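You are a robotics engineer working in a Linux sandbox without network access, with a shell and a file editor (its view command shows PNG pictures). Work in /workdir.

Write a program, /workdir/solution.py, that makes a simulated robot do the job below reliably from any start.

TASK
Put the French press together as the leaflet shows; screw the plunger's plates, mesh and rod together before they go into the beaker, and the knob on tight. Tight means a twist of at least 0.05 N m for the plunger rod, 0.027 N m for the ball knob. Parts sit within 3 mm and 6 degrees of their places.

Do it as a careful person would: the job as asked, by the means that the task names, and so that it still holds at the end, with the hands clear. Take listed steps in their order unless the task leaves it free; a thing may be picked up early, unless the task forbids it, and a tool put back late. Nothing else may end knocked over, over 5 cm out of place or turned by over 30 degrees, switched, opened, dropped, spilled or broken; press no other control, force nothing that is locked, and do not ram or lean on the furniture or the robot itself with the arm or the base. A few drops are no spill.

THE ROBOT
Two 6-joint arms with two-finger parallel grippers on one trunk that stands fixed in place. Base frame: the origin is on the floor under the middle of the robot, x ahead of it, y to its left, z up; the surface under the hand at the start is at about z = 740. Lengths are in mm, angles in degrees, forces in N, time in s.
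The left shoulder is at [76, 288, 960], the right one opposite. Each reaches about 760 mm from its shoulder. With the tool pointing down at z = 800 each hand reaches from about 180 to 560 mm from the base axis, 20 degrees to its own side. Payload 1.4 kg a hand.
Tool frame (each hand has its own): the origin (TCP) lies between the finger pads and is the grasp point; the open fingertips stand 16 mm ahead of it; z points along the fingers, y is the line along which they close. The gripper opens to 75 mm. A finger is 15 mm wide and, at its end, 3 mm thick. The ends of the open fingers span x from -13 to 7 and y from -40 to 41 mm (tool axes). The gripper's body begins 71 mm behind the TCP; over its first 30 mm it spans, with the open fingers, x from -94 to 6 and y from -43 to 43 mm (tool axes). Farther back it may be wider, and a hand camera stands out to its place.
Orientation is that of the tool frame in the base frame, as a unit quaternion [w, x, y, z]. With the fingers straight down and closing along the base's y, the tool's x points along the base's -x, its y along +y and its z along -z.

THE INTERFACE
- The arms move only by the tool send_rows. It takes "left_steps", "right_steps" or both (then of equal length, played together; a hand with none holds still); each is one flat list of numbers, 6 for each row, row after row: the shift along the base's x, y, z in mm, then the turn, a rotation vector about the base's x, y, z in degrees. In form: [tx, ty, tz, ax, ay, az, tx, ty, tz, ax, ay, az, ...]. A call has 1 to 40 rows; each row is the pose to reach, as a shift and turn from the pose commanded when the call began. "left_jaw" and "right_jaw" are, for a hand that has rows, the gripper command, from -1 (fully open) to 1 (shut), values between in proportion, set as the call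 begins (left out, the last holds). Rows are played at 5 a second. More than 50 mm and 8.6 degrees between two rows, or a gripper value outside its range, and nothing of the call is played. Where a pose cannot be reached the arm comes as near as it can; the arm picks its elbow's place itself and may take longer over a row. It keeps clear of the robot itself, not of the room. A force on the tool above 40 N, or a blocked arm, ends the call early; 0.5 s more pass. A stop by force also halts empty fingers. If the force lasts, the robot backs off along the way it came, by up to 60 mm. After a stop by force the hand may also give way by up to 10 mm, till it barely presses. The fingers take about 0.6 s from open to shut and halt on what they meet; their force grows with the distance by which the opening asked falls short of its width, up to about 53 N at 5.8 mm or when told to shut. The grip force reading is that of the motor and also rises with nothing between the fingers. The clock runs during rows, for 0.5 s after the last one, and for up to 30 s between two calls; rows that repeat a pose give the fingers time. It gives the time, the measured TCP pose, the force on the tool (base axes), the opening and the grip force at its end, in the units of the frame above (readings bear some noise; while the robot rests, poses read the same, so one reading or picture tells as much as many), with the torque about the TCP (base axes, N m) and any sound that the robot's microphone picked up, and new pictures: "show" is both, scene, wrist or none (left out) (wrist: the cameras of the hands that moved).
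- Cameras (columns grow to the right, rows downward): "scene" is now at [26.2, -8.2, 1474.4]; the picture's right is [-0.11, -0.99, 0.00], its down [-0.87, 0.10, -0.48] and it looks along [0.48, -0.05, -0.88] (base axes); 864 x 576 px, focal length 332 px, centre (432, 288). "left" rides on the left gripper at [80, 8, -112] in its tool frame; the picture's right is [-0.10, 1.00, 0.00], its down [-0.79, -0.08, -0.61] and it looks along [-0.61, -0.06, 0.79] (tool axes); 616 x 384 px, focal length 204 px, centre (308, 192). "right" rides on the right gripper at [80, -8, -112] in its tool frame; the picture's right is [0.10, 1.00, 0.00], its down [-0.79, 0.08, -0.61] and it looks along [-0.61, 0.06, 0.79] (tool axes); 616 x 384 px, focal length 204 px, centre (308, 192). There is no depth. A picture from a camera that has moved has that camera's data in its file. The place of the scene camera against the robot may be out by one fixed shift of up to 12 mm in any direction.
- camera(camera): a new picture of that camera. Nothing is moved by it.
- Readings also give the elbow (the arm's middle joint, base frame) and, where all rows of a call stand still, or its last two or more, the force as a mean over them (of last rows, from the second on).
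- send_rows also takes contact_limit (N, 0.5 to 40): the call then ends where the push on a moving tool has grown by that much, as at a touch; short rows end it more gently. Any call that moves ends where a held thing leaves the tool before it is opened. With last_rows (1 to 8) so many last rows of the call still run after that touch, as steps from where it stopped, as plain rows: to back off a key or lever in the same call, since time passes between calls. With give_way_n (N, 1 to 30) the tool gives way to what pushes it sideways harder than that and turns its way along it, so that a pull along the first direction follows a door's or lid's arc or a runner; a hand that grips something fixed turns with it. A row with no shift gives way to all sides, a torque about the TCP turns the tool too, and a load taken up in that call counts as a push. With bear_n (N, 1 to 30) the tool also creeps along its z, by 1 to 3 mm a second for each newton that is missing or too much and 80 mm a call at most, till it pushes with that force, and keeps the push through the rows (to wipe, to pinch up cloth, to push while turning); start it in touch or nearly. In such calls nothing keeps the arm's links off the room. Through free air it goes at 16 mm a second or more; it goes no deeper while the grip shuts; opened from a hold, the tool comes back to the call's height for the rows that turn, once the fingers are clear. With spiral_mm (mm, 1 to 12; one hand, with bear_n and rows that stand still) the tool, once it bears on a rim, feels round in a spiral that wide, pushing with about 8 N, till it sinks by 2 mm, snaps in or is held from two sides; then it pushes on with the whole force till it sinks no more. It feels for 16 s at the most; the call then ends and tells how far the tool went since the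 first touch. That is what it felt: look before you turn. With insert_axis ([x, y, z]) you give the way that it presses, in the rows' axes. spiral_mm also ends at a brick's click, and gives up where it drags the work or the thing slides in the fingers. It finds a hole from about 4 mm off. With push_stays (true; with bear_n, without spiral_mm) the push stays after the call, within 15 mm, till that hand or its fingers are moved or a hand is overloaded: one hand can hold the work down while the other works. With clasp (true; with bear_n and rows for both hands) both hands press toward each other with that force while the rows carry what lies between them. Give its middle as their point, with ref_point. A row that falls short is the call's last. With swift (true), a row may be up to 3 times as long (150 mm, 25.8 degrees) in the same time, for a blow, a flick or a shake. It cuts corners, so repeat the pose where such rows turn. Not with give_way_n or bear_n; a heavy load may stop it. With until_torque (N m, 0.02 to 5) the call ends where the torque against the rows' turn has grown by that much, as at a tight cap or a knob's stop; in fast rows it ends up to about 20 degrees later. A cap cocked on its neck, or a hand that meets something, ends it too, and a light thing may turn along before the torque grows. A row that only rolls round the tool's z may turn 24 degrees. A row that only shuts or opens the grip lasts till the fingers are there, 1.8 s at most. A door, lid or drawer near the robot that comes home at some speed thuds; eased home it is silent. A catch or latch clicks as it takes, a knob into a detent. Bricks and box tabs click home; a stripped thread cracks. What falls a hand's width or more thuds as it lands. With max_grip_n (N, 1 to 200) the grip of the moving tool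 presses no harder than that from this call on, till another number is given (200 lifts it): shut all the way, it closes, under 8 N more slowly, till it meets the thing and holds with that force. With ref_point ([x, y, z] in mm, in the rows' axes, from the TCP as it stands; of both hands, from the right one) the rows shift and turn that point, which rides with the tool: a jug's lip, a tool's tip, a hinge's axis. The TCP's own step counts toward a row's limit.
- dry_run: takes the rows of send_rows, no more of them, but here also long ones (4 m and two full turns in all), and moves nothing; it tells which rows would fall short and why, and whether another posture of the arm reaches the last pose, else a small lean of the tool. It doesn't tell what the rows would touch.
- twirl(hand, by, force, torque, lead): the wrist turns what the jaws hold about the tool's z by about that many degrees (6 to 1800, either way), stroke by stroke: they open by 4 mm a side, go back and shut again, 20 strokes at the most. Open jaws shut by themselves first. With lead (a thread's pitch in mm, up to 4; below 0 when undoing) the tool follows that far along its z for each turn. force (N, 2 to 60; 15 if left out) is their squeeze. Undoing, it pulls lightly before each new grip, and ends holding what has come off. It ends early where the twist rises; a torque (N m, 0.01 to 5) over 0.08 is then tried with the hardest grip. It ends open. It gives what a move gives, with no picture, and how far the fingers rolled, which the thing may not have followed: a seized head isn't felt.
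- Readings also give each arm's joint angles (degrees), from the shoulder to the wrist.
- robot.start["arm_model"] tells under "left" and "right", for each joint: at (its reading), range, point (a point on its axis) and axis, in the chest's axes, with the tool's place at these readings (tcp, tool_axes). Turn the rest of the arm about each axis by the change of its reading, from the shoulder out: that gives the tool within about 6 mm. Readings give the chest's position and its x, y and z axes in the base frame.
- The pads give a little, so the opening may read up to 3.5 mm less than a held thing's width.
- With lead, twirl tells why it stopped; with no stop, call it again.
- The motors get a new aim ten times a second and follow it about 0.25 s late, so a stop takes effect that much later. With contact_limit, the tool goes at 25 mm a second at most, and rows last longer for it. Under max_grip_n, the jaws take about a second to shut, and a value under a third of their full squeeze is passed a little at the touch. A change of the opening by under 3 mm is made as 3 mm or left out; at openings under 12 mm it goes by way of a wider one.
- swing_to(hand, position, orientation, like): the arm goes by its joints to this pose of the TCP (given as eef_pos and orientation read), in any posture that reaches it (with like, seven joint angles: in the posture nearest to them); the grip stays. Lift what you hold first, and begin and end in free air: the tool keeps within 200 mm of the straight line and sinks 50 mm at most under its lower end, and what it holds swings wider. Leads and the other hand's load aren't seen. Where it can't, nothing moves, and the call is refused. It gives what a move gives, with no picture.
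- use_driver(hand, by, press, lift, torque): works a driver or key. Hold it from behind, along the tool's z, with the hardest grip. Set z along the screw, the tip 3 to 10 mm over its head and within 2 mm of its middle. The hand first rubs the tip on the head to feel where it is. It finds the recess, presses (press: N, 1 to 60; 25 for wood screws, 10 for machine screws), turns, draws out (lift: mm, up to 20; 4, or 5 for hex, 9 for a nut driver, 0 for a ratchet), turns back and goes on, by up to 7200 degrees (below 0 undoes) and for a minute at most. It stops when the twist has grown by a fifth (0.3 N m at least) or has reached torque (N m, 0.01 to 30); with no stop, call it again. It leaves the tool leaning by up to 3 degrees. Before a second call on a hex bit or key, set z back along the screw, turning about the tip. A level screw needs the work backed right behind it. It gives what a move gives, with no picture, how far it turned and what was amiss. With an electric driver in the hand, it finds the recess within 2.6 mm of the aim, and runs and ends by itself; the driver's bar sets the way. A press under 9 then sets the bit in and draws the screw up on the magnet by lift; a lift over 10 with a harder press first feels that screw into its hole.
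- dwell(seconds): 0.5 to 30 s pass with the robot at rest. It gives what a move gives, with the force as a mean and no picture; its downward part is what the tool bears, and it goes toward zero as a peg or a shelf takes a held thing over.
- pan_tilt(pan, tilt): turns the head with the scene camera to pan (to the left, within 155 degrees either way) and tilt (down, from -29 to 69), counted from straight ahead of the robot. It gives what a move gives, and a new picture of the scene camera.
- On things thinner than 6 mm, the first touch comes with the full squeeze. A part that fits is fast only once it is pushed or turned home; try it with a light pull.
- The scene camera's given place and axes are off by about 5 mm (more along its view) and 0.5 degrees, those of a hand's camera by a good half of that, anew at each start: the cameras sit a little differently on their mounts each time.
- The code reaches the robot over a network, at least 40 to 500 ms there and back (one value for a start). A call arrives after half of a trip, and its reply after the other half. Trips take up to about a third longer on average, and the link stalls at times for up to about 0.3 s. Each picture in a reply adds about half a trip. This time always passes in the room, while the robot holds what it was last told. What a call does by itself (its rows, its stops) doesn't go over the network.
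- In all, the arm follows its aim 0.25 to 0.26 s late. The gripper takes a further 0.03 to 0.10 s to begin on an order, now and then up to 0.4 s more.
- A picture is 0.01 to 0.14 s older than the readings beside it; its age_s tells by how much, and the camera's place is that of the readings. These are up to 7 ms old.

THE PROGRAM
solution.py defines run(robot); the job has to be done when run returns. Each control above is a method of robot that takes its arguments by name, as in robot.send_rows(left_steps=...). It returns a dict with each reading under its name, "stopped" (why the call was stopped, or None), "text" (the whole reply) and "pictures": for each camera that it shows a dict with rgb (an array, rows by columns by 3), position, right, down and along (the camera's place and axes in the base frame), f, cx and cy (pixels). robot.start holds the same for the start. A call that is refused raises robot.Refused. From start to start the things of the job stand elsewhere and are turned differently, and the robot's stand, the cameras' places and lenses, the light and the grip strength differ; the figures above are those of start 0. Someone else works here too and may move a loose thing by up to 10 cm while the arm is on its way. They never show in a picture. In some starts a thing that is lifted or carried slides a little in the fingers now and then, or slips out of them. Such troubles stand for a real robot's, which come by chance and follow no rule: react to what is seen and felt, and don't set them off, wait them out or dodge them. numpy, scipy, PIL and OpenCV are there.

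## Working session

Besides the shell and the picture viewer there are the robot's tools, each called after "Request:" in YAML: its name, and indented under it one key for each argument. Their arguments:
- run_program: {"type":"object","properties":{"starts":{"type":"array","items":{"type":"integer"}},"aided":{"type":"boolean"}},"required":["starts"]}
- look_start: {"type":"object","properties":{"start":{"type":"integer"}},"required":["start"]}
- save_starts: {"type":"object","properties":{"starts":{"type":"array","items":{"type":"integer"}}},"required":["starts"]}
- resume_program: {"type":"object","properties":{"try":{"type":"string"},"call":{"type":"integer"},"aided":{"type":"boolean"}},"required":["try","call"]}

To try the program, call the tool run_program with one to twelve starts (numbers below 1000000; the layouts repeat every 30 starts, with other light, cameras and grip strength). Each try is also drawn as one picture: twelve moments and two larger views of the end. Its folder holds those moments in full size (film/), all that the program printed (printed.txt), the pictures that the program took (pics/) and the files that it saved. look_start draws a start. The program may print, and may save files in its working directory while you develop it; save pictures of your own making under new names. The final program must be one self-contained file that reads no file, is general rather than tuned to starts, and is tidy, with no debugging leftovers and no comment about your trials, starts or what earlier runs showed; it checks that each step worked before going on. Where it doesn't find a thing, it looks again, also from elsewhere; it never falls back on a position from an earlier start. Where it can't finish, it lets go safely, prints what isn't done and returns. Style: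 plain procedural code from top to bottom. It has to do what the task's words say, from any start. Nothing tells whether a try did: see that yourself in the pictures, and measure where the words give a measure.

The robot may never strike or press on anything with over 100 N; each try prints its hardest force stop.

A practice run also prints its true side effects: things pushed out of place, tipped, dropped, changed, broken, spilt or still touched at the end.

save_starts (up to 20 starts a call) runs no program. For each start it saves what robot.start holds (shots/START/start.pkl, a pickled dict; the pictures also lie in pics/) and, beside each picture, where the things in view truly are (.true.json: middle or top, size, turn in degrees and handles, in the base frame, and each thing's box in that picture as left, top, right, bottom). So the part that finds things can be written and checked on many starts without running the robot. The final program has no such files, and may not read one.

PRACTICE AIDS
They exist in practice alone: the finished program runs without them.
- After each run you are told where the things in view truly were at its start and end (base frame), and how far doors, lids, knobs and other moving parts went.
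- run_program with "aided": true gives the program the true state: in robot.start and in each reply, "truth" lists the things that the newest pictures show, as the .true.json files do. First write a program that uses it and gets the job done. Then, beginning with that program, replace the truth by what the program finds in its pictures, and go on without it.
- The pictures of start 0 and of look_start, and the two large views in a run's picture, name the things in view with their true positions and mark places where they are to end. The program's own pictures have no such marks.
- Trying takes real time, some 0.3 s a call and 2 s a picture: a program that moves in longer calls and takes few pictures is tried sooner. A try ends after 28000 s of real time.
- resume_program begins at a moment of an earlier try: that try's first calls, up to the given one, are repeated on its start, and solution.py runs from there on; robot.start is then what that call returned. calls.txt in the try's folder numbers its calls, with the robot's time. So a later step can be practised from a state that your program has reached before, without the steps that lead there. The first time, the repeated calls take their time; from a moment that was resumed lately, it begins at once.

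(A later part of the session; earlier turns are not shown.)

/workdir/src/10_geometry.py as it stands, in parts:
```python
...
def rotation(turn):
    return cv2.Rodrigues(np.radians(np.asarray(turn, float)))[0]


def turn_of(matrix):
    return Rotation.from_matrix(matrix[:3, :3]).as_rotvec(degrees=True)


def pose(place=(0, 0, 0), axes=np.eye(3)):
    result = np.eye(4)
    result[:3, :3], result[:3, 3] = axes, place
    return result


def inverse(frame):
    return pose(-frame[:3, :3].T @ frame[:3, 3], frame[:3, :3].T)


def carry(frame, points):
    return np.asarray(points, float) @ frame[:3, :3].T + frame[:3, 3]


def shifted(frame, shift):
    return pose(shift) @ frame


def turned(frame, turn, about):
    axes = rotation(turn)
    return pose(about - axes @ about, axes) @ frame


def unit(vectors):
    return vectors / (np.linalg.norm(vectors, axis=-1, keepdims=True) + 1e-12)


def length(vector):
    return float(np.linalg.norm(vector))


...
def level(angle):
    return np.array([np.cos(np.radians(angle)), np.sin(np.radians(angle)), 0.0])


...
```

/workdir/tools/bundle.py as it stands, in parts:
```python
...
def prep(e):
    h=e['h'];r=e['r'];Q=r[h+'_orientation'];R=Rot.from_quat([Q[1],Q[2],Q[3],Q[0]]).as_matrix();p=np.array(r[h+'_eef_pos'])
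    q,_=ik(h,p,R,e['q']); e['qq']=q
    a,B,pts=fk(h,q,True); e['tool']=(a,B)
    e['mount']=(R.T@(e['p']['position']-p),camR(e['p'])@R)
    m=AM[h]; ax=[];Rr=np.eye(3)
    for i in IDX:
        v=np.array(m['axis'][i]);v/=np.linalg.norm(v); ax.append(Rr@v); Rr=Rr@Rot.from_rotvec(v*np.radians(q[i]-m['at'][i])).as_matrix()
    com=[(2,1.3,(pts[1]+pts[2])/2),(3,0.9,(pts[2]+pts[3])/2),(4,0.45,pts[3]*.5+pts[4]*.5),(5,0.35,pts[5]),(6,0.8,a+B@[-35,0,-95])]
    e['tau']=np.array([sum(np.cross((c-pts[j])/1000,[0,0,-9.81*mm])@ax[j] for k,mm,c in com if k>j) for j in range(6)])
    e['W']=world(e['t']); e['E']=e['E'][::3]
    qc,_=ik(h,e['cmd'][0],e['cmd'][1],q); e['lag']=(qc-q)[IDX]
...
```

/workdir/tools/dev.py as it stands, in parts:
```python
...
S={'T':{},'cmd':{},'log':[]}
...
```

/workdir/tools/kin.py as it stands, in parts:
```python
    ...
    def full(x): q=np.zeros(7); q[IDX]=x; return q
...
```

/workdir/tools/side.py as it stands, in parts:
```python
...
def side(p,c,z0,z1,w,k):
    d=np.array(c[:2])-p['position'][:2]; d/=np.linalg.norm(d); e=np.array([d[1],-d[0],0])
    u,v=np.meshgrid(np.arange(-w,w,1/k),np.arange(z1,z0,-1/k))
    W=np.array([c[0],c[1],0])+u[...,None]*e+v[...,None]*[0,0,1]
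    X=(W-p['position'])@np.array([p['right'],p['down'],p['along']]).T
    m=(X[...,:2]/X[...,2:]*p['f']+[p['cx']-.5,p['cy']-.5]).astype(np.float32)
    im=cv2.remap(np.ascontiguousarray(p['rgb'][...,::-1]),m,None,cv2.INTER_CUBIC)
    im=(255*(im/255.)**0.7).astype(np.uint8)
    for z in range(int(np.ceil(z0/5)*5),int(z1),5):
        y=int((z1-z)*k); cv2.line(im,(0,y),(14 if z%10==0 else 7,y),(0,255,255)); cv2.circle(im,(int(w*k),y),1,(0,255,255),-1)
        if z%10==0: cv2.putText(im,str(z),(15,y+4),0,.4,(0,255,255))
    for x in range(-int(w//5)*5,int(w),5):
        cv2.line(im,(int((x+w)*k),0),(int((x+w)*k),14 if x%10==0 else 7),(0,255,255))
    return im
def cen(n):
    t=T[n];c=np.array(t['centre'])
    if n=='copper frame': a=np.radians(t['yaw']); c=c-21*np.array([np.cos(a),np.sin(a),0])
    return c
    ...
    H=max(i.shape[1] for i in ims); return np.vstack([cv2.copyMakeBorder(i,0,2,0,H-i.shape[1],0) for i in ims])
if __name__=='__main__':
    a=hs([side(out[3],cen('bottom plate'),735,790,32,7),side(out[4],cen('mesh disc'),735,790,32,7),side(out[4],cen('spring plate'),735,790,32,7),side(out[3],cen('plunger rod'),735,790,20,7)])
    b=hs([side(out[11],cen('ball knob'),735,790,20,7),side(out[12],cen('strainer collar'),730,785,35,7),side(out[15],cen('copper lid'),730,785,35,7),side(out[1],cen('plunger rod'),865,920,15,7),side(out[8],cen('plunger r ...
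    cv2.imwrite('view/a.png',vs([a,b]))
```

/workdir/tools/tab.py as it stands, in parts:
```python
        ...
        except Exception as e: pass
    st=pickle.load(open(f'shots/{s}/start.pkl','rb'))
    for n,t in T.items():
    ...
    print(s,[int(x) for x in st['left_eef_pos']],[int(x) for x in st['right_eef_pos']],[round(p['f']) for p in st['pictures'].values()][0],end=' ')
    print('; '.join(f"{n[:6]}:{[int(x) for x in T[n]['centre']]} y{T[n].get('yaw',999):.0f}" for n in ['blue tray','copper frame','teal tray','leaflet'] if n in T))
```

```bash
cd /workdir && cat > src/20_shapes.py <<'E'

# ---------------------------------------------------------------- the shapes of the things

def lathe(*sections, skip=(), clear=False):
    """A round thing from its half sections: (radius, height) corners, anticlockwise.

    Corners in skip show no edge of their own; a clear thing hides nothing."""
    solid = np.zeros((700, 200), np.uint8)
    sections = [np.array(section, float) for section in sections]
    for section in sections:
        cv2.fillPoly(solid, [np.round(section * 4).astype(np.int32)], 1)
    solid = cv2.erode(solid, np.ones((3, 3), np.uint8)) * (not clear)
    corners = np.vstack(sections)
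    return dict(sections=sections, solid=solid, skip=skip, clear=clear,
                radius=corners[:, 0].max(), height=corners[:, 1].max())


def arc(radius, middle, first, last):
    return [(radius * np.cos(a), middle + radius * np.sin(a)) for a in np.radians(np.linspace(first, last, 9))]


FRAME = lathe([(0, 0), (37, 0), (34, 8), (34, 28), (33, 28), (31, 26), (31, 8), (0, 8)],
              [(31, 78), (34, 78), (34, 98), (33, 98), (31, 96)], skip=[(33, 28), (33, 98)])
BEAKER = lathe([(0, 0), (30, 0), (30, 125), (0, 125)], clear=True)
PLATE = lathe([(0, 0), (25, 0), (25, 9), (3, 9), (3, 28.5), (1.5, 30), (0, 30)], skip=[(25, 0), (3, 9), (3, 28.5), (1.5, 30)])
MESH = lathe([(3.6, 0), (26, 0), (26, 2), (3.6, 2)])
SPRING = lathe([(3.6, 0), (22, 0), (22, 6), (3.6, 6)])
ROD = lathe([(0, 0), (7, 0), (7, 27.5), (3, 32), (3, 153), (1.5, 155), (0, 155)], skip=[(3, 32), (3, 153), (1.5, 155)])
COLLAR = lathe([(21.5, 0), (26, 0), (26, 17), (30, 17), (30, 25), (21.5, 25)])
LID = lathe([(3.4, 0), (20.5, 0), (20.5, 8), (30, 8), (30, 17), (20, 23), (10, 26), (3.4, 27)], skip=[(20, 23), (10, 26)])
KNOB = lathe([(0, 0)] + arc(14, 12, -59, 90), skip=arc(14, 12, -59, 90))
TRAY = dict(radius=137.0, height=14.0)


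def tray_edges(eye):
    """Points and directions on the outline of a tray, as seen from eye."""
    along = np.arange(-88.0, 89, 4)
    points, normals = [], []
    for side in (0, 90, 180, 270):
        points.append(100 * level(side) + along[:, None] * level(side + 90))
        normals.append(np.tile(level(side), (len(along), 1)))
    points, normals = np.vstack(points), np.vstack(normals)
    points[:, 2] = np.where(np.sum((eye - points) * normals, 1) > 0, 0, TRAY["height"])
    return points, np.cross(UP, normals)


def round_edges(shape, eye, spacing):
    """Points and directions on the creases and the outline of a round thing, as seen from eye."""
    points, directions = [], []
    eye_radius, eye_angle = length(eye[:2]), np.arctan2(eye[1], eye[0])
    for section in shape["sections"]:
        sides = np.roll(section, -1, 0) - section
        for k, (radius, height) in enumerate(section):
            grazing = [(sides[j, 1] * radius + sides[j, 0] * (eye[2] - height), sides[j, 1] * eye_radius) for j in (k - 1, k)]
            if radius > 0:
                angles = np.linspace(0, 2 * np.pi, max(16, int(2 * np.pi * radius / spacing)), endpoint=False)
                if (radius, height) in shape["skip"]:
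                    before, after = (b * np.cos(angles - eye_angle) > a for a, b in grazing)
                    angles = angles[before != after]
                points.append(np.c_[radius * np.cos(angles), radius * np.sin(angles), np.full(len(angles), height)])
                directions.append(np.c_[-np.sin(angles), np.cos(angles), 0 * angles])
            a, b = grazing[1]
            if abs(a) < abs(b) and radius + section[(k + 1) % len(section), 0] > 0:
                count = max(1, round(length(sides[k]) / spacing))
                line = section[k] + (np.arange(count)[:, None] + 0.5) / count * sides[k]
                for angle in eye_angle + np.arccos(a / b) * np.array([1, -1]):
                    spread = np.array([[np.cos(angle), np.sin(angle), 0], UP])
                    points.append(line @ spread)
                    directions.append(np.tile(unit(sides[k]) @ spread, (count, 1)))
    return np.vstack(points), np.vstack(directions)


def hides(shape, frame, points, eye):
    """Which points this round thing hides from eye."""
    back = inverse(frame)
    points, eye = carry(back, points), carry(back, eye)
    rays = points[:, None] + unit(eye - points)[:, None] * np.arange(1.0, 200, 1.5)[:, None]
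    radius, height = np.hypot(rays[..., 0], rays[..., 1]) * 4, rays[..., 2] * 4
    rows, columns = shape["solid"].shape
    cells = shape["solid"][np.clip(height + 0.5, 0, rows - 1).astype(int), np.clip(radius + 0.5, 0, columns - 1).astype(int)]
    return (cells * (height > 0)).any(1)


def edges_of(shape, frame, view, others=()):
    """The edges of a thing that nothing else of the job hides, in its own axes."""
    eye = view["camera"][:3, 3]
    own_eye = carry(inverse(frame), eye)
    if shape is TRAY:
        return tray_edges(own_eye)
    if "points" in shape:
        return shape["points"], shape["directions"]
    points, directions = round_edges(shape, own_eye, 2.5 * length(own_eye - UP * shape["height"] / 2) / view["f"])
    seen = np.ones(len(points), bool)
    for other, other_frame in [(shape, frame), *others]:
        seen &= ~hides(other, other_frame, carry(frame, points), eye)
    return points[seen], directions[seen]

E
cat > src/30_vision.py <<'E'

# ---------------------------------------------------------------- fitting shapes to pictures

def camera_of(picture):
    return pose(picture["position"], np.array([picture["right"], picture["down"], picture["along"]], float).T)


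def view_of(picture, camera):
    """A picture with its camera's pose and a map of the directions of its edges."""
    image = cv2.GaussianBlur(np.asarray(picture["rgb"], np.float32), (0, 0), 0.7)
    smooth = cv2.GaussianBlur(image, (0, 0), 0.7)
    slope = (cv2.Sobel(smooth, -1, 1, 0) + 1j * cv2.Sobel(smooth, -1, 0, 1)) / 8
    power = (np.abs(slope) ** 2).sum(2)
    grain = float(np.percentile(power, 35)) + 0.1
    field = (slope ** 2).sum(2) / (power + 8 * grain + 1.5)
    return dict(image=image, field=field, grain=grain ** 0.5, camera=camera, f=picture["f"],
                centre=np.array([picture["cx"], picture["cy"]]) - 0.5, open=np.ones(image.shape[:2], bool))


def project(view, points):
    local = carry(inverse(view["camera"]), points)
    return local[..., :2] / np.maximum(local[..., 2:], 1.0) * view["f"] + view["centre"]


def on_level(view, pixels, height):
    """Where the rays through these pixels meet the level at this height."""
    flat = (np.asarray(pixels, float) - view["centre"]) / view["f"]
    rays = np.concatenate([flat, np.ones_like(flat[..., :1])], -1) @ view["camera"][:3, :3].T
    eye = view["camera"][:3, 3]
    return eye + rays * (height - eye[2]) / np.minimum(rays[..., 2:], -1e-3)


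def pixel_values(layer, pixels):
    """The layer at these pixels, and zero outside it."""
    x, y = np.moveaxis(np.round(pixels).astype(int), -1, 0)
    inside = (x > 2) & (y > 2) & (x < layer.shape[1] - 3) & (y < layer.shape[0] - 3)
    return layer[y * inside, x * inside] * inside


def colours_at(view, pixels):
    flat = np.asarray(pixels, np.float32).reshape(len(pixels), -1, 2)
    return cv2.remap(view["image"], flat, None, cv2.INTER_CUBIC, borderMode=cv2.BORDER_REPLICATE).reshape(*pixels.shape[:-1], 3)


def in_sight(view, points, pixels):
    """Which points are in the picture and not behind the hand's own fingers."""
    seen = pixel_values(view["open"], pixels)
    if "fingers" in view:
        across = carry(inverse(view["tool"]), points)[..., 1]
        eye = carry(inverse(view["tool"]), view["camera"][:3, 3])[1]
        for side, mask in view["fingers"].items():
            behind = np.maximum(side * across, side * eye) > view["opening"] / 2 - 1
            seen &= ~(behind & pixel_values(mask, pixels))
    return seen


def edge_lines(view, frame, points, directions):
    """The pixels of a thing's edge points, the normals of the edges there, and which are in sight."""
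    placed = carry(frame, points)
    pixels = project(view, placed)
    along = unit(project(view, carry(frame, points + 0.1 * directions)) - pixels)
    return placed, pixels, along[:, ::-1] * [-1, 1], in_sight(view, placed, pixels)


def nearest_edges(view, pixels, normals, window):
    """How far along its normal the picture's edge lies from each pixel, and how plain it is."""
    steps = np.arange(-window - 1, window + 1.01, 0.5)
    along = normals[:, ::-1] * [-1, 1]
    grid = (pixels[:, None, None] + normals[:, None, None] * steps[:, None, None]
            + along[:, None, None] * np.array([-1.0, 0, 1])[:, None])
    profile = colours_at(view, grid).mean(2)
    slope = np.linalg.norm(profile[:, 2:] - profile[:, :-2], axis=2)
    middle, steps = slope[:, 1:-1], steps[2:-2]
    peaks = (middle >= slope[:, :-2]) & (middle > slope[:, 2:])
    merit = peaks * np.sqrt(np.maximum(middle - view["grain"], 0)) * np.exp(-0.5 * (steps / (0.7 * window)) ** 2)
    rows, best = np.arange(len(pixels)), merit.argmax(1)
    before, top, after = slope[rows, best], slope[rows, best + 1], slope[rows, best + 2]
    offsets = steps[best] + np.clip(0.25 * (after - before) / (2 * top - before - after + 1e-6), -0.5, 0.5)
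    return offsets, (merit[rows, best] > 0) * top ** 2 / (top ** 2 + (4 * view["grain"] + 1) ** 2)


def fit(view, shape, frame, play, others=(), windows=(3, 2, 1.5, 1.5), expected=None):
    """Move a thing's pose till its edges lie on the picture's.

    play tells how far it may differ from the expected pose: three shifts and three turns.
    Gives the pose, the share of edge points that match, and their number."""
    expected = frame if expected is None else expected
    stiffness = 1 / np.maximum(np.asarray(play, float), 1e-3) ** 2
    for window in windows:
        points, directions = edges_of(shape, frame, view, others)
        if len(points) < 10:
            return frame, 0.0, 0
        _, pixels, normals, seen = edge_lines(view, frame, points, directions)
        if seen.sum() < 10:
            return frame, 0.0, 0
        points, pixels, normals = points[seen], pixels[seen], normals[seen]
        offsets, plain = nearest_edges(view, pixels, normals, window)
        targets = pixels + normals * offsets[:, None]
        for spread in (window / 2, window / 3, window / 4):
            placed = carry(frame, points)
            pixels = project(view, placed)
            misses = np.sum((targets - pixels) * normals, 1)
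            pull = np.stack([np.sum((project(view, placed + 0.01 * e) - pixels) * normals, 1) for e in np.eye(3)], 1) * 100
            slopes = np.c_[pull, np.radians(np.cross(placed - frame[:3, 3], pull))]
            weights = plain / (1 + (misses / spread) ** 2) ** 2
            astray = np.r_[frame[:3, 3] - expected[:3, 3], turn_of(frame @ inverse(expected))]
            step = np.linalg.solve(slopes.T * weights @ slopes + np.diag(stiffness), slopes.T @ (weights * misses) - stiffness * astray)
            frame = shifted(turned(frame, step[3:], frame[:3, 3]), step[:3])
    return frame, float(np.mean(plain * (np.abs(misses) < 0.7))), len(points)


def search(view, shape, frame, reach, others=(), axes=np.eye(3)[:2], count=4):
    """The likeliest poses of a thing among those shifted by up to reach along the two axes."""
    pixel = length(carry(frame, UP * shape["height"] / 2) - view["camera"][:3, 3]) / view["f"]
    tiles = int(np.ceil(reach / 25))
    half = reach / tiles
    line = np.arange(-half, half + 1e-6, pixel * 1.2)
    grid = np.stack(np.meshgrid(line, line), -1).reshape(-1, 2) @ axes
    found = []
    for i, j in np.ndindex(tiles, tiles):
        tile = shifted(frame, (half * (2 * np.array([i, j]) + 1) - reach) @ axes)
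        points, directions = edges_of(shape, tile, view, others)
        stride = len(points) // 120 + 1
        placed, _, normals, _ = edge_lines(view, tile, points[::stride], directions[::stride])
        placed = placed + grid[:, None]
        pixels = project(view, placed)
        seen = in_sight(view, placed, pixels)
        match = (pixel_values(view["field"], pixels) * (normals[:, 0] - 1j * normals[:, 1]) ** 2).real
        scores = (match * seen).sum(1) / (0.5 * seen.sum(1) + 0.5 * seen.shape[1] + 1)
        for _ in range(count):
            best = scores.argmax()
            found.append((scores[best], shifted(tile, grid[best])))
            scores[np.linalg.norm(grid - grid[best], axis=1) < 2.5 * pixel] = -1
    return [candidate for _, candidate in sorted(found, key=lambda item: -item[0])[:count]]


def locate(view, shape, frame, reach, play, others=(), axes=np.eye(3)[:2]):
    """Search for a thing near a pose and fit it. Gives what fit gives."""
    fits = [fit(view, shape, candidate, play, others) for candidate in search(view, shape, frame, reach, others, axes)]
    most = max(result[2] for result in fits) + 1
    return max(fits, key=lambda result: result[1] * (1 + result[2] / most))

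E
cat > tools/lib.py <<'E'
import glob,pickle,sys,os
for _f in sorted(glob.glob('/workdir/src/*.py')): exec(compile(open(_f).read(),_f,'exec'))
np.set_printoptions(precision=2,suppress=True,linewidth=200)
SH={'copper frame':FRAME,'glass beaker':BEAKER,'bottom plate':PLATE,'mesh disc':MESH,'spring plate':SPRING,'plunger rod':ROD,'strainer collar':COLLAR,'copper lid':LID,'ball knob':KNOB,'blue tray':TRAY,'teal tray':TRAY}
def tpose(t):
    c=np.array([*t['centre'][:2],t['foot_top_z'][0]],float)
    if t['name']=='copper frame': c-=21*level(t['yaw'])
    return pose(c,rotation(UP*t['yaw']))
def overlay(view,items,k=5,pad=10,size=None):
    "items: (shape,frame,others)"
    P=[]
    for it in items:
        pts,d=edges_of(it[0],it[1],view,it[2] if len(it)>2 else ())
        pl,px,n,seen=edge_lines(view,it[1],pts,d); P.append(px[seen])
    A=np.vstack(P)
    if len(A)==0: return np.zeros((20,20,3),np.uint8)
    lo=np.floor(A.min(0)-pad); hi=A.max(0)+pad
    if size: k=size/max(hi-lo)
    M=np.array([[1/k,0,lo[0]],[0,1/k,lo[1]]])
    im=cv2.warpAffine(view['image'],M,tuple(((hi-lo)*k).astype(int)),flags=cv2.INTER_CUBIC|cv2.WARP_INVERSE_MAP)
    im=np.ascontiguousarray((255*(np.clip(im,0,255)/255)**.7).astype(np.uint8)[...,::-1])
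    for px,c in zip(P,[(0,255,0),(0,0,255),(255,0,255),(0,255,255)]*3):
        for p in (px-lo)*k: cv2.circle(im,(int(p[0]*4),int(p[1]*4)),4,c,-1,cv2.LINE_AA,2)
    return np.ascontiguousarray(im[::-1,::-1])
def sheet(ims,W=1800):
    rows=[[]];w=0
    for i in ims:
        if w+i.shape[1]>W and rows[-1]: rows.append([]);w=0
        rows[-1].append(i);w+=i.shape[1]+2
    R=[np.hstack([cv2.copyMakeBorder(i,0,max(j.shape[0] for j in r)-i.shape[0]+2,0,2,0) for i in r]) for r in rows]
    return np.vstack([cv2.copyMakeBorder(r,0,0,0,max(j.shape[1] for j in R)-r.shape[1],0) for r in R])
def label(im,t): cv2.putText(im,t,(2,12),0,.42,(0,255,255),1,cv2.LINE_AA); return im
E
cat > /tmp/d.py <<'E'
exec(open('/workdir/tools/lib.py').read())
out,T=pickle.load(open('/tmp/posed.pkl','rb'))
ims=[]
for n,ii in [('bottom plate',(1,2)),('mesh disc',(5,6)),('spring plate',(5,6)),('ball knob',(10,)),('strainer collar',(12,13)),('copper lid',(14,15)),('copper frame',(19,20,21)),('glass beaker',(17,))]:
    for i in ii:
        v=view_of(out[i],camera_of(out[i])); f0=tpose(T[n])
        f,sc,cnt=locate(v,SH[n],f0,6,[5,5,1,.3,.3,0])
        print(n,i,f[:3,3]-f0[:3,3],round(sc,2),cnt)
        ims.append(label(overlay(v,[(SH[n],f)],size=355,pad=5),f'{n} {i}'))
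cv2.imwrite('view/a.png',sheet(ims))
E
time python3 /tmp/d.py
```

```text
bottom plate 1 [-0.03 -0.15  1.21] 0.86 143
bottom plate 2 [-2.01 -0.12  1.91] 0.72 167
mesh disc 5 [ 2.26 -0.08 -0.54] 0.83 147
mesh disc 6 [ 1.05 -0.07 -0.7 ] 0.8 143
spring plate 5 [ 1.08 -1.35 -0.3 ] 0.77 111
spring plate 6 [ 0.36 -1.25  0.11] 0.79 110
ball knob 10 [-1.46  0.45 -0.06] 0.55 66
strainer collar 12 [-2.34 -5.4   0.08] 0.16 271
strainer collar 13 [0.29 0.05 0.47] 0.43 252
copper lid 14 [-1.68 -0.06  0.28] 0.81 147
copper lid 15 [-1.83 -0.39  0.35] 0.53 202
copper frame 19 [-2.4   2.46  2.29] 0.54 551
copper frame 20 [-1.43  3.31  2.66] 0.61 553
copper frame 21 [-2.38  1.15  0.75] 0.6 497
glass beaker 17 [-1.85  0.07 -0.06] 0.55 244
real	0m3.286s
user	0m3.129s
sys	0m0.166s
```

View /workdir/view/a.png

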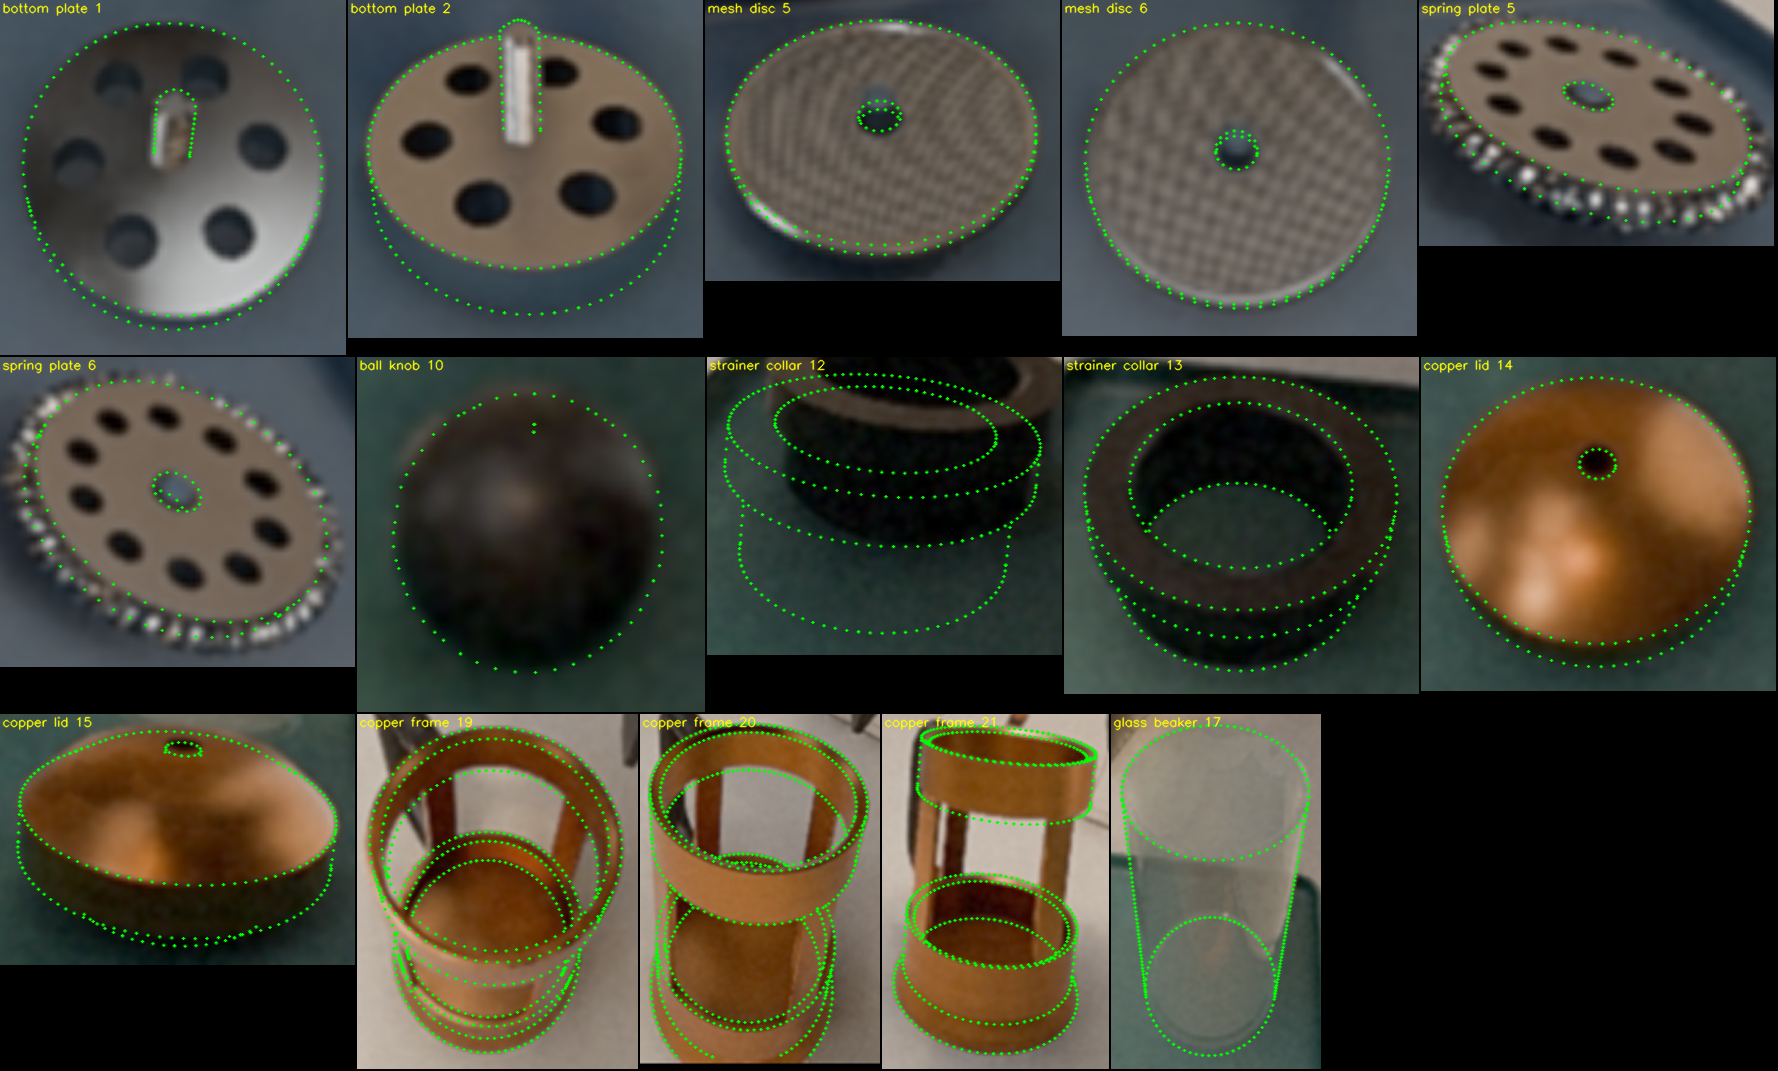

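```bash
cd /workdir && cat > tools/rings.py <<'E'
exec(open('/workdir/tools/lib.py').read())
def refine(sections,skip,views,fixed,clear=False,it=6,play=[5,5,3,.5,.5,0]):
    sections=[np.array(s,float) for s in sections]
    flat=[(a,b) for a,s in enumerate(sections) for b in range(len(s))]
    frames=[f for _,f in views]
    for i in range(it):
        V=np.vstack(sections)
        sh=lathe(*sections,skip=[tuple(V[k]) for k in skip],clear=clear)
        H=np.eye(2*len(V))*2.0; g=np.zeros(2*len(V)); cnt=np.zeros(len(V)); S=[]
        for j,(v,f0) in enumerate(views):
            f,sc,n=fit(v,sh,frames[j],play,expected=f0); frames[j]=f; S.append(sc)
            pts,d=edges_of(sh,f,v); pl,px,nr,seen=edge_lines(v,f,pts,d)
            pts,pl,px,nr=pts[seen],pl[seen],px[seen],nr[seen]
            off,w=nearest_edges(v,px,nr,2.5 if i<2 else 1.5); w=w/(1+(off/(1.2 if i<2 else .6))**2)**2
            pull=np.stack([np.sum((project(v,pl+.01*e)-px)*nr,1) for e in np.eye(3)],1)*100
            rz=np.c_[np.hypot(pts[:,0],pts[:,1]),pts[:,2]]; rad=unit(pts*[1,1,0])@f[:3,:3].T
            D=np.linalg.norm(rz[:,None]-V,axis=2); k=D.argmin(1); on=D.min(1)<1e-3
            A=np.zeros((len(pts),2*len(V))); r=np.arange(len(pts))
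            A[r,2*k]=np.sum(pull*rad,1); A[r,2*k+1]=(pull@f[:3,2])*on
            B=np.c_[pull,np.radians(np.cross(pl-f[:3,3],pull))]
            BB=np.linalg.inv(B.T*w@B+np.diag(1/np.maximum(play,1e-3)**2)); AB=A.T*w@B
            H+=A.T*w@A-AB@BB@AB.T; g+=A.T@(w*off)-AB@BB@(B.T@(w*off)); np.add.at(cnt,k,w)
        for k in range(len(V)):
            if V[k,0]==0: H[2*k,2*k]=1e9
        for k,c in fixed: H[2*k+c,2*k+c]=1e9
        st=np.linalg.solve(H,g).reshape(-1,2)
        for (a,b),s in zip(flat,st): sections[a][b]+=s*(np.abs(s)>1e-4)
    V=np.vstack(sections)
    print(' score',np.round(S,2)); print(' ',[(round(float(a),1),round(float(b),1),int(c)) for (a,b),c in zip(V,cnt)])
    print('  dz',np.round([f[2,3]-f0[2,3] for f,(_,f0) in zip(frames,views)],1))
    return sh,frames
if __name__=='__main__':
    out,T=pickle.load(open('/tmp/posed.pkl','rb'))
    def vs(n,ii):
        r=[]
        for i in ii:
            v=view_of(out[i],camera_of(out[i])); f0=tpose(T[n]); f,sc,cnt=locate(v,SH[n],f0,14 if i==12 else 6,[5,5,1,.3,.3,0]); f[2,3]=f0[2,3]; r.append((v,f))
        return r
    print('plate');refine([[(0,0),(25,0),(25,10),(3,10),(3,28.5),(1.5,30),(0,30)]],[3,4,5],vs('bottom plate',(0,1,2,3)),[(2,0),(1,1)])
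    print('mesh');refine(MESH['sections'],[],vs('mesh disc',(4,5,6,1)),[(1,0),(2,1)])
    print('spring');refine(SPRING['sections'],[1],vs('spring plate',(4,5,6)),[(2,1)],play=[5,5,1,.5,.5,0])
    print('rod');refine(ROD['sections'],[0,1,3,4,5],vs('plunger rod',(0,2,3,7,8)),[(2,0),(1,1)],play=[5,5,.5,.5,.5,0])
    print('collar');refine(COLLAR['sections'],[],vs('strainer collar',(9,12,13,19,20,16)),[(4,0),(4,1)])
    print('lid');refine([[(3.4,0),(20.5,0),(20.5,8),(30,8),(30,17),(25,20.5),(20,23),(15,25),(10,26.3),(3.4,27)]],[5,6,7,8],vs('copper lid',(9,10,14,15,16)),[(4,0),(9,1)])
    print('knob');refine(KNOB['sections'],range(1,10),vs('ball knob',(9,10,11,14)),[],play=[5,5,.5,.5,.5,0])
    print('frame');refine(FRAME['sections'],[4,11],vs('copper frame',(19,20,21,22)),[(1,0),(1,1)])
    print('beaker');refine([[(0,0),(30,0),(30,125),(27,125),(27,4),(0,4)]],[],vs('glass beaker',(17,18,15,16)),[(1,0),(1,1)],clear=True)
E
time python3 tools/rings.py
```

```text
plate
 score [0.83 0.9  0.69 0.78]
  [(0.0, 0.0, 0), (24.7, 0.0, 55), (25.0, 9.9, 305), (3.1, 9.8, 24), (3.0, 27.8, 29), (1.9, 29.9, 12), (0.0, 30.0, 0)]
  dz [2.1 1.3 1.4 1.1]
mesh
 score [0.83 0.84 0.85 0.96]
  [(3.7, 1.7, 42), (26.0, 1.2, 131), (26.1, 2.0, 200), (3.7, 1.8, 49)]
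  dz [-2.7 -0.5 -1.6  0.5]
spring
 score [0.54 0.88 0.74]
  [(3.3, -0.3, 1), (22.6, 0.5, 53), (21.8, 6.0, 96), (3.5, 5.9, 37)]
  dz [ 0.1  0.2 -0.1]
rod
 score [0.8  0.79 0.74 0.75 0.71]
  [(0.0, 0.0, 0), (7.0, 0.0, 21), (7.0, 27.5, 75), (3.0, 32.1, 196), (2.8, 152.8, 195), (1.6, 154.8, 13), (0.0, 155.0, 0)]
  dz [ 0.3 -0.  -0.2 -0.  -0. ]
collar
 score [0.66 0.11 0.61 0.75 0.53 0.75]
  [(21.0, 0.0, 46), (25.9, 1.5, 67), (25.9, 17.0, 0), (29.9, 16.2, 41), (30.0, 25.0, 184), (20.9, 23.6, 106)]
  dz [ 1.4 -0.2  1.5  2.8  0.7  0.1]
lid
 score [0.87 0.76 0.84 0.72 0.92]
  [(3.4, 0.0, 0), (20.6, 0.2, 2), (20.5, 8.0, 0), (29.7, 6.7, 88), (30.0, 16.0, 286), (24.9, 20.8, 37), (19.6, 22.8, 10), (14.5, 25.1, 11), (10.0, 26.3, 0), (3.3, 27.0, 72)]
  dz [1.6 2.1 1.6 1.2 1.9]
knob
 score [0.88 0.71 0.63 0.93]
  [(0.0, 0.0, 0), (7.4, 0.1, 3), (11.3, 3.4, 24), (13.0, 7.7, 26), (13.5, 11.2, 19), (13.2, 16.2, 26), (11.6, 19.4, 16), (8.7, 23.1, 16), (4.2, 24.9, 5), (-0.0, 26.5, 0)]
  dz [-0.  -0.1  0.1  0. ]
frame
 score [0.73 0.76 0.68 0.63]
  [(0.0, 0.0, 0), (37.0, 0.0, 136), (34.2, 9.9, 92), (34.0, 27.9, 180), (33.3, 28.4, 48), (30.7, 26.5, 120), (30.9, 9.9, 35), (0.0, 8.0, 0), (31.0, 80.2, 84), (33.8, 79.0, 68), (34.1, 98.1, 240), (32.4, 97.8, 22), (30.7, 96.3, 145)]
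  dz [3.9 3.  0.8 0.9]
beaker
 score [0.48 0.46 0.46 0.55]
  [(0.0, 0.0, 0), (30.0, 0.0, 70), (29.8, 125.4, 232), (27.2, 125.7, 68), (27.1, 2.9, 185), (0.0, 4.0, 0)]
  dz [ 0.5 -0.5  0.6  1.9]
real	0m7.569s
user	0m7.611s
sys	0m0.124s
```

```bash
cd /workdir && python3 - <<'E'
import re
s=open('src/20_shapes.py').read()
a=s.index('FRAME = lathe'); b=s.index('TRAY = dict')
s=s[:a]+'''DOME = [(25, 20.6), (20, 23), (15, 25), (10, 26.3)]
BALL = arc(13.6, 12.5, -58, 90)
FRAME = lathe([(0, 0), (37, 0), (34, 10), (34, 28), (33, 28), (30.8, 26.3), (30.8, 10), (0, 10)],
              [(30.8, 79.5), (34, 79.5), (34, 98), (33, 98), (30.8, 96.3)], skip=[(33, 28), (33, 98)])
BEAKER = lathe([(0, 0), (30, 0), (30, 125), (0, 125)], [(0, 3), (27, 3)], clear=True)
PLATE = lathe([(0, 0), (25, 0), (25, 10), (3, 10), (3, 28), (1.8, 30), (0, 30)], skip=[(3, 10), (3, 28), (1.8, 30)])
MESH = lathe([(3.7, 1.8), (25, 0), (26, 1.6), (20, 1.8)], skip=[(25, 0), (20, 1.8)])
SPRING = lathe([(3.5, 6), (12, 0), (21.8, 6)], skip=[(12, 0)])
ROD = lathe([(0, 0), (7, 0), (7, 27.5), (3, 32), (3, 153), (1.6, 155), (0, 155)], skip=[(3, 32), (3, 153), (1.6, 155)])
COLLAR = lathe([(21, 0), (26, 0), (26, 16.5), (30, 16.5), (30, 25), (22.5, 25), (21, 23.6)], skip=[(22.5, 25)])
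LID = lathe([(3.4, 27), (3.4, 0), (20, 0), (20, 7), (30, 7), (30, 16), *DOME], skip=DOME)
KNOB = lathe([(0, 1), *BALL], skip=BALL)
'''+s[b:]
open('src/20_shapes.py','w').write(s)
E
cat > tools/fingers.py <<'E'
exec(open('/workdir/tools/lib.py').read())
def tool_of(r,h):
    Q=r[h+'_orientation']; return pose(r[h+'_eef_pos'],Rotation.from_quat([*Q[1:],Q[0]]).as_matrix())
data=[]
for s in range(30):
    st=pickle.load(open(f'shots/{s}/start.pkl','rb'))
    for h in ('left','right'):
        p=st['pictures'][h]; cam=inverse(tool_of(st,h))@camera_of(p)
        if h=='right':
            p=dict(p,rgb=p['rgb'][:,::-1]); cam=np.diag([1,-1,1,1.])@cam@np.diag([-1,1,1,1.])
        data.append(view_of(p,cam))
mean=pose(np.mean([v['camera'][:3,3] for v in data],0),Rotation.from_matrix([v['camera'][:3,:3] for v in data]).mean().as_matrix())
mv=dict(data[0],camera=mean)
def back(px,axis,val):
    r=mean[:3,:3]@np.r_[(np.array(px)-mv['centre'])/mv['f'],1]; return mean[:3,3]+r*(val-mean[axis,3])/r[axis]
L=[((257.3,188),(256.5,280),1,-37.5),((360.3,175),(371,255),1,37.5),((247,177),(205,219),0,5),((384,184),(432,220),0,5),((366,164),(377,178),0,5)]
segs=np.array([[back(a,ax,v),back(b,ax,v)] for a,b,ax,v in L])
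def shape(segs):
    t=np.linspace(0,1,24)[:,None]
    P=[a+(b-a)*t[::(4 if length(b-a)<20 else 1)] for a,b in segs]
    return dict(points=np.vstack(P),directions=np.vstack([np.tile(unit(b-a),(len(p),1)) for (a,b),p in zip(segs,P)]),height=0),np.concatenate([[i]*len(p) for i,p in enumerate(P)]),np.concatenate([t[::(4 if len(p)<24 else 1),0] for p in P])
for it in range(5):
    sh,idx,tt=shape(segs); M=[];F=[];S=[]
    for v in data:
        f,sc,n=locate(v,sh,pose(),6,[3,3,3,.3,.3,.3],axes=mean[:3,:2].T) if it in(0,4) else fit(v,sh,v['F'],[3,3,3,.3,.3,.3],expected=pose())
        v['F']=f; pl,px,nr,seen=edge_lines(v,f,sh['points'],sh['directions']); off,w=nearest_edges(v,px,nr,2); M.append(off); F.append(np.r_[f[:3,3],turn_of(f)]); S.append(sc)
    M=np.median(M,0); F=np.array(F); good=np.array(S)>.6
    print(it,np.round(np.percentile(S,[0,10,50]),2),F[good].mean(0),F[good].std(0),np.abs(M).max().round(2))
    if it==4: break
    pl,px,nr,seen=edge_lines(mv,pose(),sh['points'],sh['directions'])
    mf=pose(F[good].mean(0)[:3],rotation(F[good].mean(0)[3:]))
    for i,(a,b,ax,val) in enumerate(L):
        k=idx==i; c=np.polyfit(tt[k],M[k],1)
        for e in (0,1): segs[i,e]=back(project(mv,carry(mf,segs[i,e]))+nr[k][0]*np.polyval(c,e),ax,val)
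    for v in data: v['F']=v['F']@inverse(mf)
print(segs.round(1).tolist()); print(M.round(1))
print('corr with given',[np.corrcoef(F[good][:,k],np.array([v['camera'][k,3] for v in data])[good])[0,1].round(2) for k in range(3)])
print(mean.round(4).tolist())
cv2.imwrite('view/a.png',sheet([label(overlay(data[i],[(sh,data[i]['F'])],k=2.2),f'{i} {S[i]:.2f}') for i in list(np.argsort(S)[:4])+[0,1]]))
E
python3 tools/fingers.py
```

```text
0 [0.55 0.62 0.7 ] [-1.1   0.55  1.04 -0.03  0.    0.01] [2.46 1.82 1.93 0.07 0.03 0.05] 1.29
1 [0.59 0.64 0.76] [-0.36 -0.29  0.99  0.03  0.   -0.02] [2.77 1.82 2.21 0.05 0.03 0.03] 1.49
2 [0.68 0.77 0.84] [-0.16 -0.22  0.77  0.02 -0.   -0.01] [2.82 1.77 2.85 0.06 0.04 0.03] 1.51
3 [0.67 0.77 0.85] [-0.    0.   -0.01  0.   -0.01 -0.  ] [2.81 1.77 2.87 0.06 0.04 0.03] 1.25
4 [0.6  0.76 0.85] [-0.13 -0.04  0.13  0.01 -0.01 -0.  ] [2.69 1.75 2.75 0.06 0.04 0.03] 1.23
[[[-7.7, -37.5, 12.1], [-43.7, -37.5, -39.4]], [[-6.3, 37.5, 16.3], [-36.1, 37.5, -30.8]], [[5.0, -41.2, 8.4], [5.0, -53.8, -31.7]], [[5.0, 45.8, -11.5], [5.0, 58.6, -42.0]], [[5.0, 41.2, 13.0], [5.0, 44.2, -4.2]]]
[ 0.5  0.3  0.1  0.  -0.  -0.1 -0.2 -0.2 -0.2 -0.2 -0.2 -0.1 -0.1 -0.1 -0.1 -0.1 -0.  -0.   0.   0.1  0.1  0.1  0.1  0.2 -0.4 -0.3 -0.2 -0.1 -0.1  0.   0.1  0.2  0.3  0.3  0.3  0.2  0.2  0.1  0.1
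  0.   0.  -0.  -0.1 -0.1 -0.1 -0.1 -0.2 -0.3  1.2  1.   0.8  0.5  0.3  0.1 -0.2 -0.4 -0.6 -0.9 -1.1 -1.1 -1.  -0.8 -0.7 -0.5 -0.3 -0.1  0.1  0.3  0.4  0.6  0.9  1.1 -0.1 -0.   0.   0.  -0.  -0.
  0.  -0.  -0.  -0.   0.   0.   0.  -0.   0.   0.   0.   0.   0.   0.  -0.  -0.  -0.  -0.  -0.  -0.  -0.  -0.  -0.  -0. ]
corr with given [np.float64(0.35), np.float64(0.45), np.float64(-0.05)]
[[-0.0974, -0.787, -0.6092, 80.0543], [0.9952, -0.0771, -0.0595, 7.823], [-0.0001, -0.6121, 0.7908, -111.2764], [0.0, 0.0, 0.0, 1.0]]
```

```bash
cd /workdir && sed -i 's/((247,177),(205,219),0,5),/((247,176),(239,189),0,5),((233,195),(200,222),0,5),/; s/^L=\[((257.3,188),(256.5,280)/L=[((257.3,192),(256.5,262)/' tools/fingers.py && cat >> tools/fingers.py <<'E'
print([back(p,0,5).round(1) for p in [(465,264),(440,227),(163,267),(362,160),(252,170),(205,268)]])
E
python3 tools/fingers.py | tail -9
```

```text
3 [0.57 0.86 0.94] [ 0.   -0.01 -0.02  0.01 -0.   -0.01] [2.76 1.77 2.93 0.1  0.04 0.06] 0.49
4 [0.51 0.86 0.95] [-0.19 -0.02  0.12  0.01 -0.   -0.01] [2.75 1.77 2.86 0.1  0.04 0.05] 0.47
[[[-9.3, -37.5, 9.4], [-37.4, -37.5, -30.3]], [[-6.3, 37.5, 16.4], [-36.2, 37.5, -30.7]], [[5.0, -42.2, 10.2], [5.0, -44.8, -3.8]], [[5.0, -45.9, -10.3], [5.0, -55.8, -33.9]], [[5.0, 45.8, -11.4], [5.0, 58.6, -42.0]], [[5.0, 41.1, 13.1], [5.0, 44.3, -4.1]]]
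[ 0.2  0.2  0.1  0.  -0.  -0.1 -0.1 -0.2 -0.1 -0.1 -0.1 -0.1 -0.1 -0.1 -0.1 -0.1 -0.  -0.   0.   0.   0.   0.1  0.1  0.2 -0.5 -0.3 -0.2 -0.1 -0.1  0.   0.1  0.2  0.3  0.3  0.3  0.2  0.2  0.1  0.1
  0.1  0.  -0.  -0.1 -0.1 -0.1 -0.1 -0.2 -0.2  0.  -0.  -0.  -0.  -0.  -0.   0.1  0.  -0.  -0.  -0.  -0.  -0.  -0.  -0.  -0.  -0.  -0.   0.   0.   0.   0.   0.   0.   0.   0.  -0.   0.   0.   0.
 -0.1 -0.   0.   0.  -0.   0.   0.  -0.  -0.   0.   0.   0.   0.   0.   0.   0.   0.   0.  -0.  -0.   0.  -0.  -0.  -0.  -0.   0.  -0.  -0.  -0.   0. ]
corr with given [np.float64(0.33), np.float64(0.45), np.float64(-0.03)]
[[-0.0974, -0.787, -0.6092, 80.0543], [0.9952, -0.0771, -0.0595, 7.823], [-0.0001, -0.6121, 0.7908, -111.2764], [0.0, 0.0, 0.0, 1.0]]
[array([  5. ,  61. , -66.7]), array([  5. ,  61.1, -47.9]), array([  5. , -63.9, -60.4]), array([ 5. , 39.8, 18.2]), array([  5. , -40.7,  17.3]), array([  5. , -43.9, -62.1])]
```

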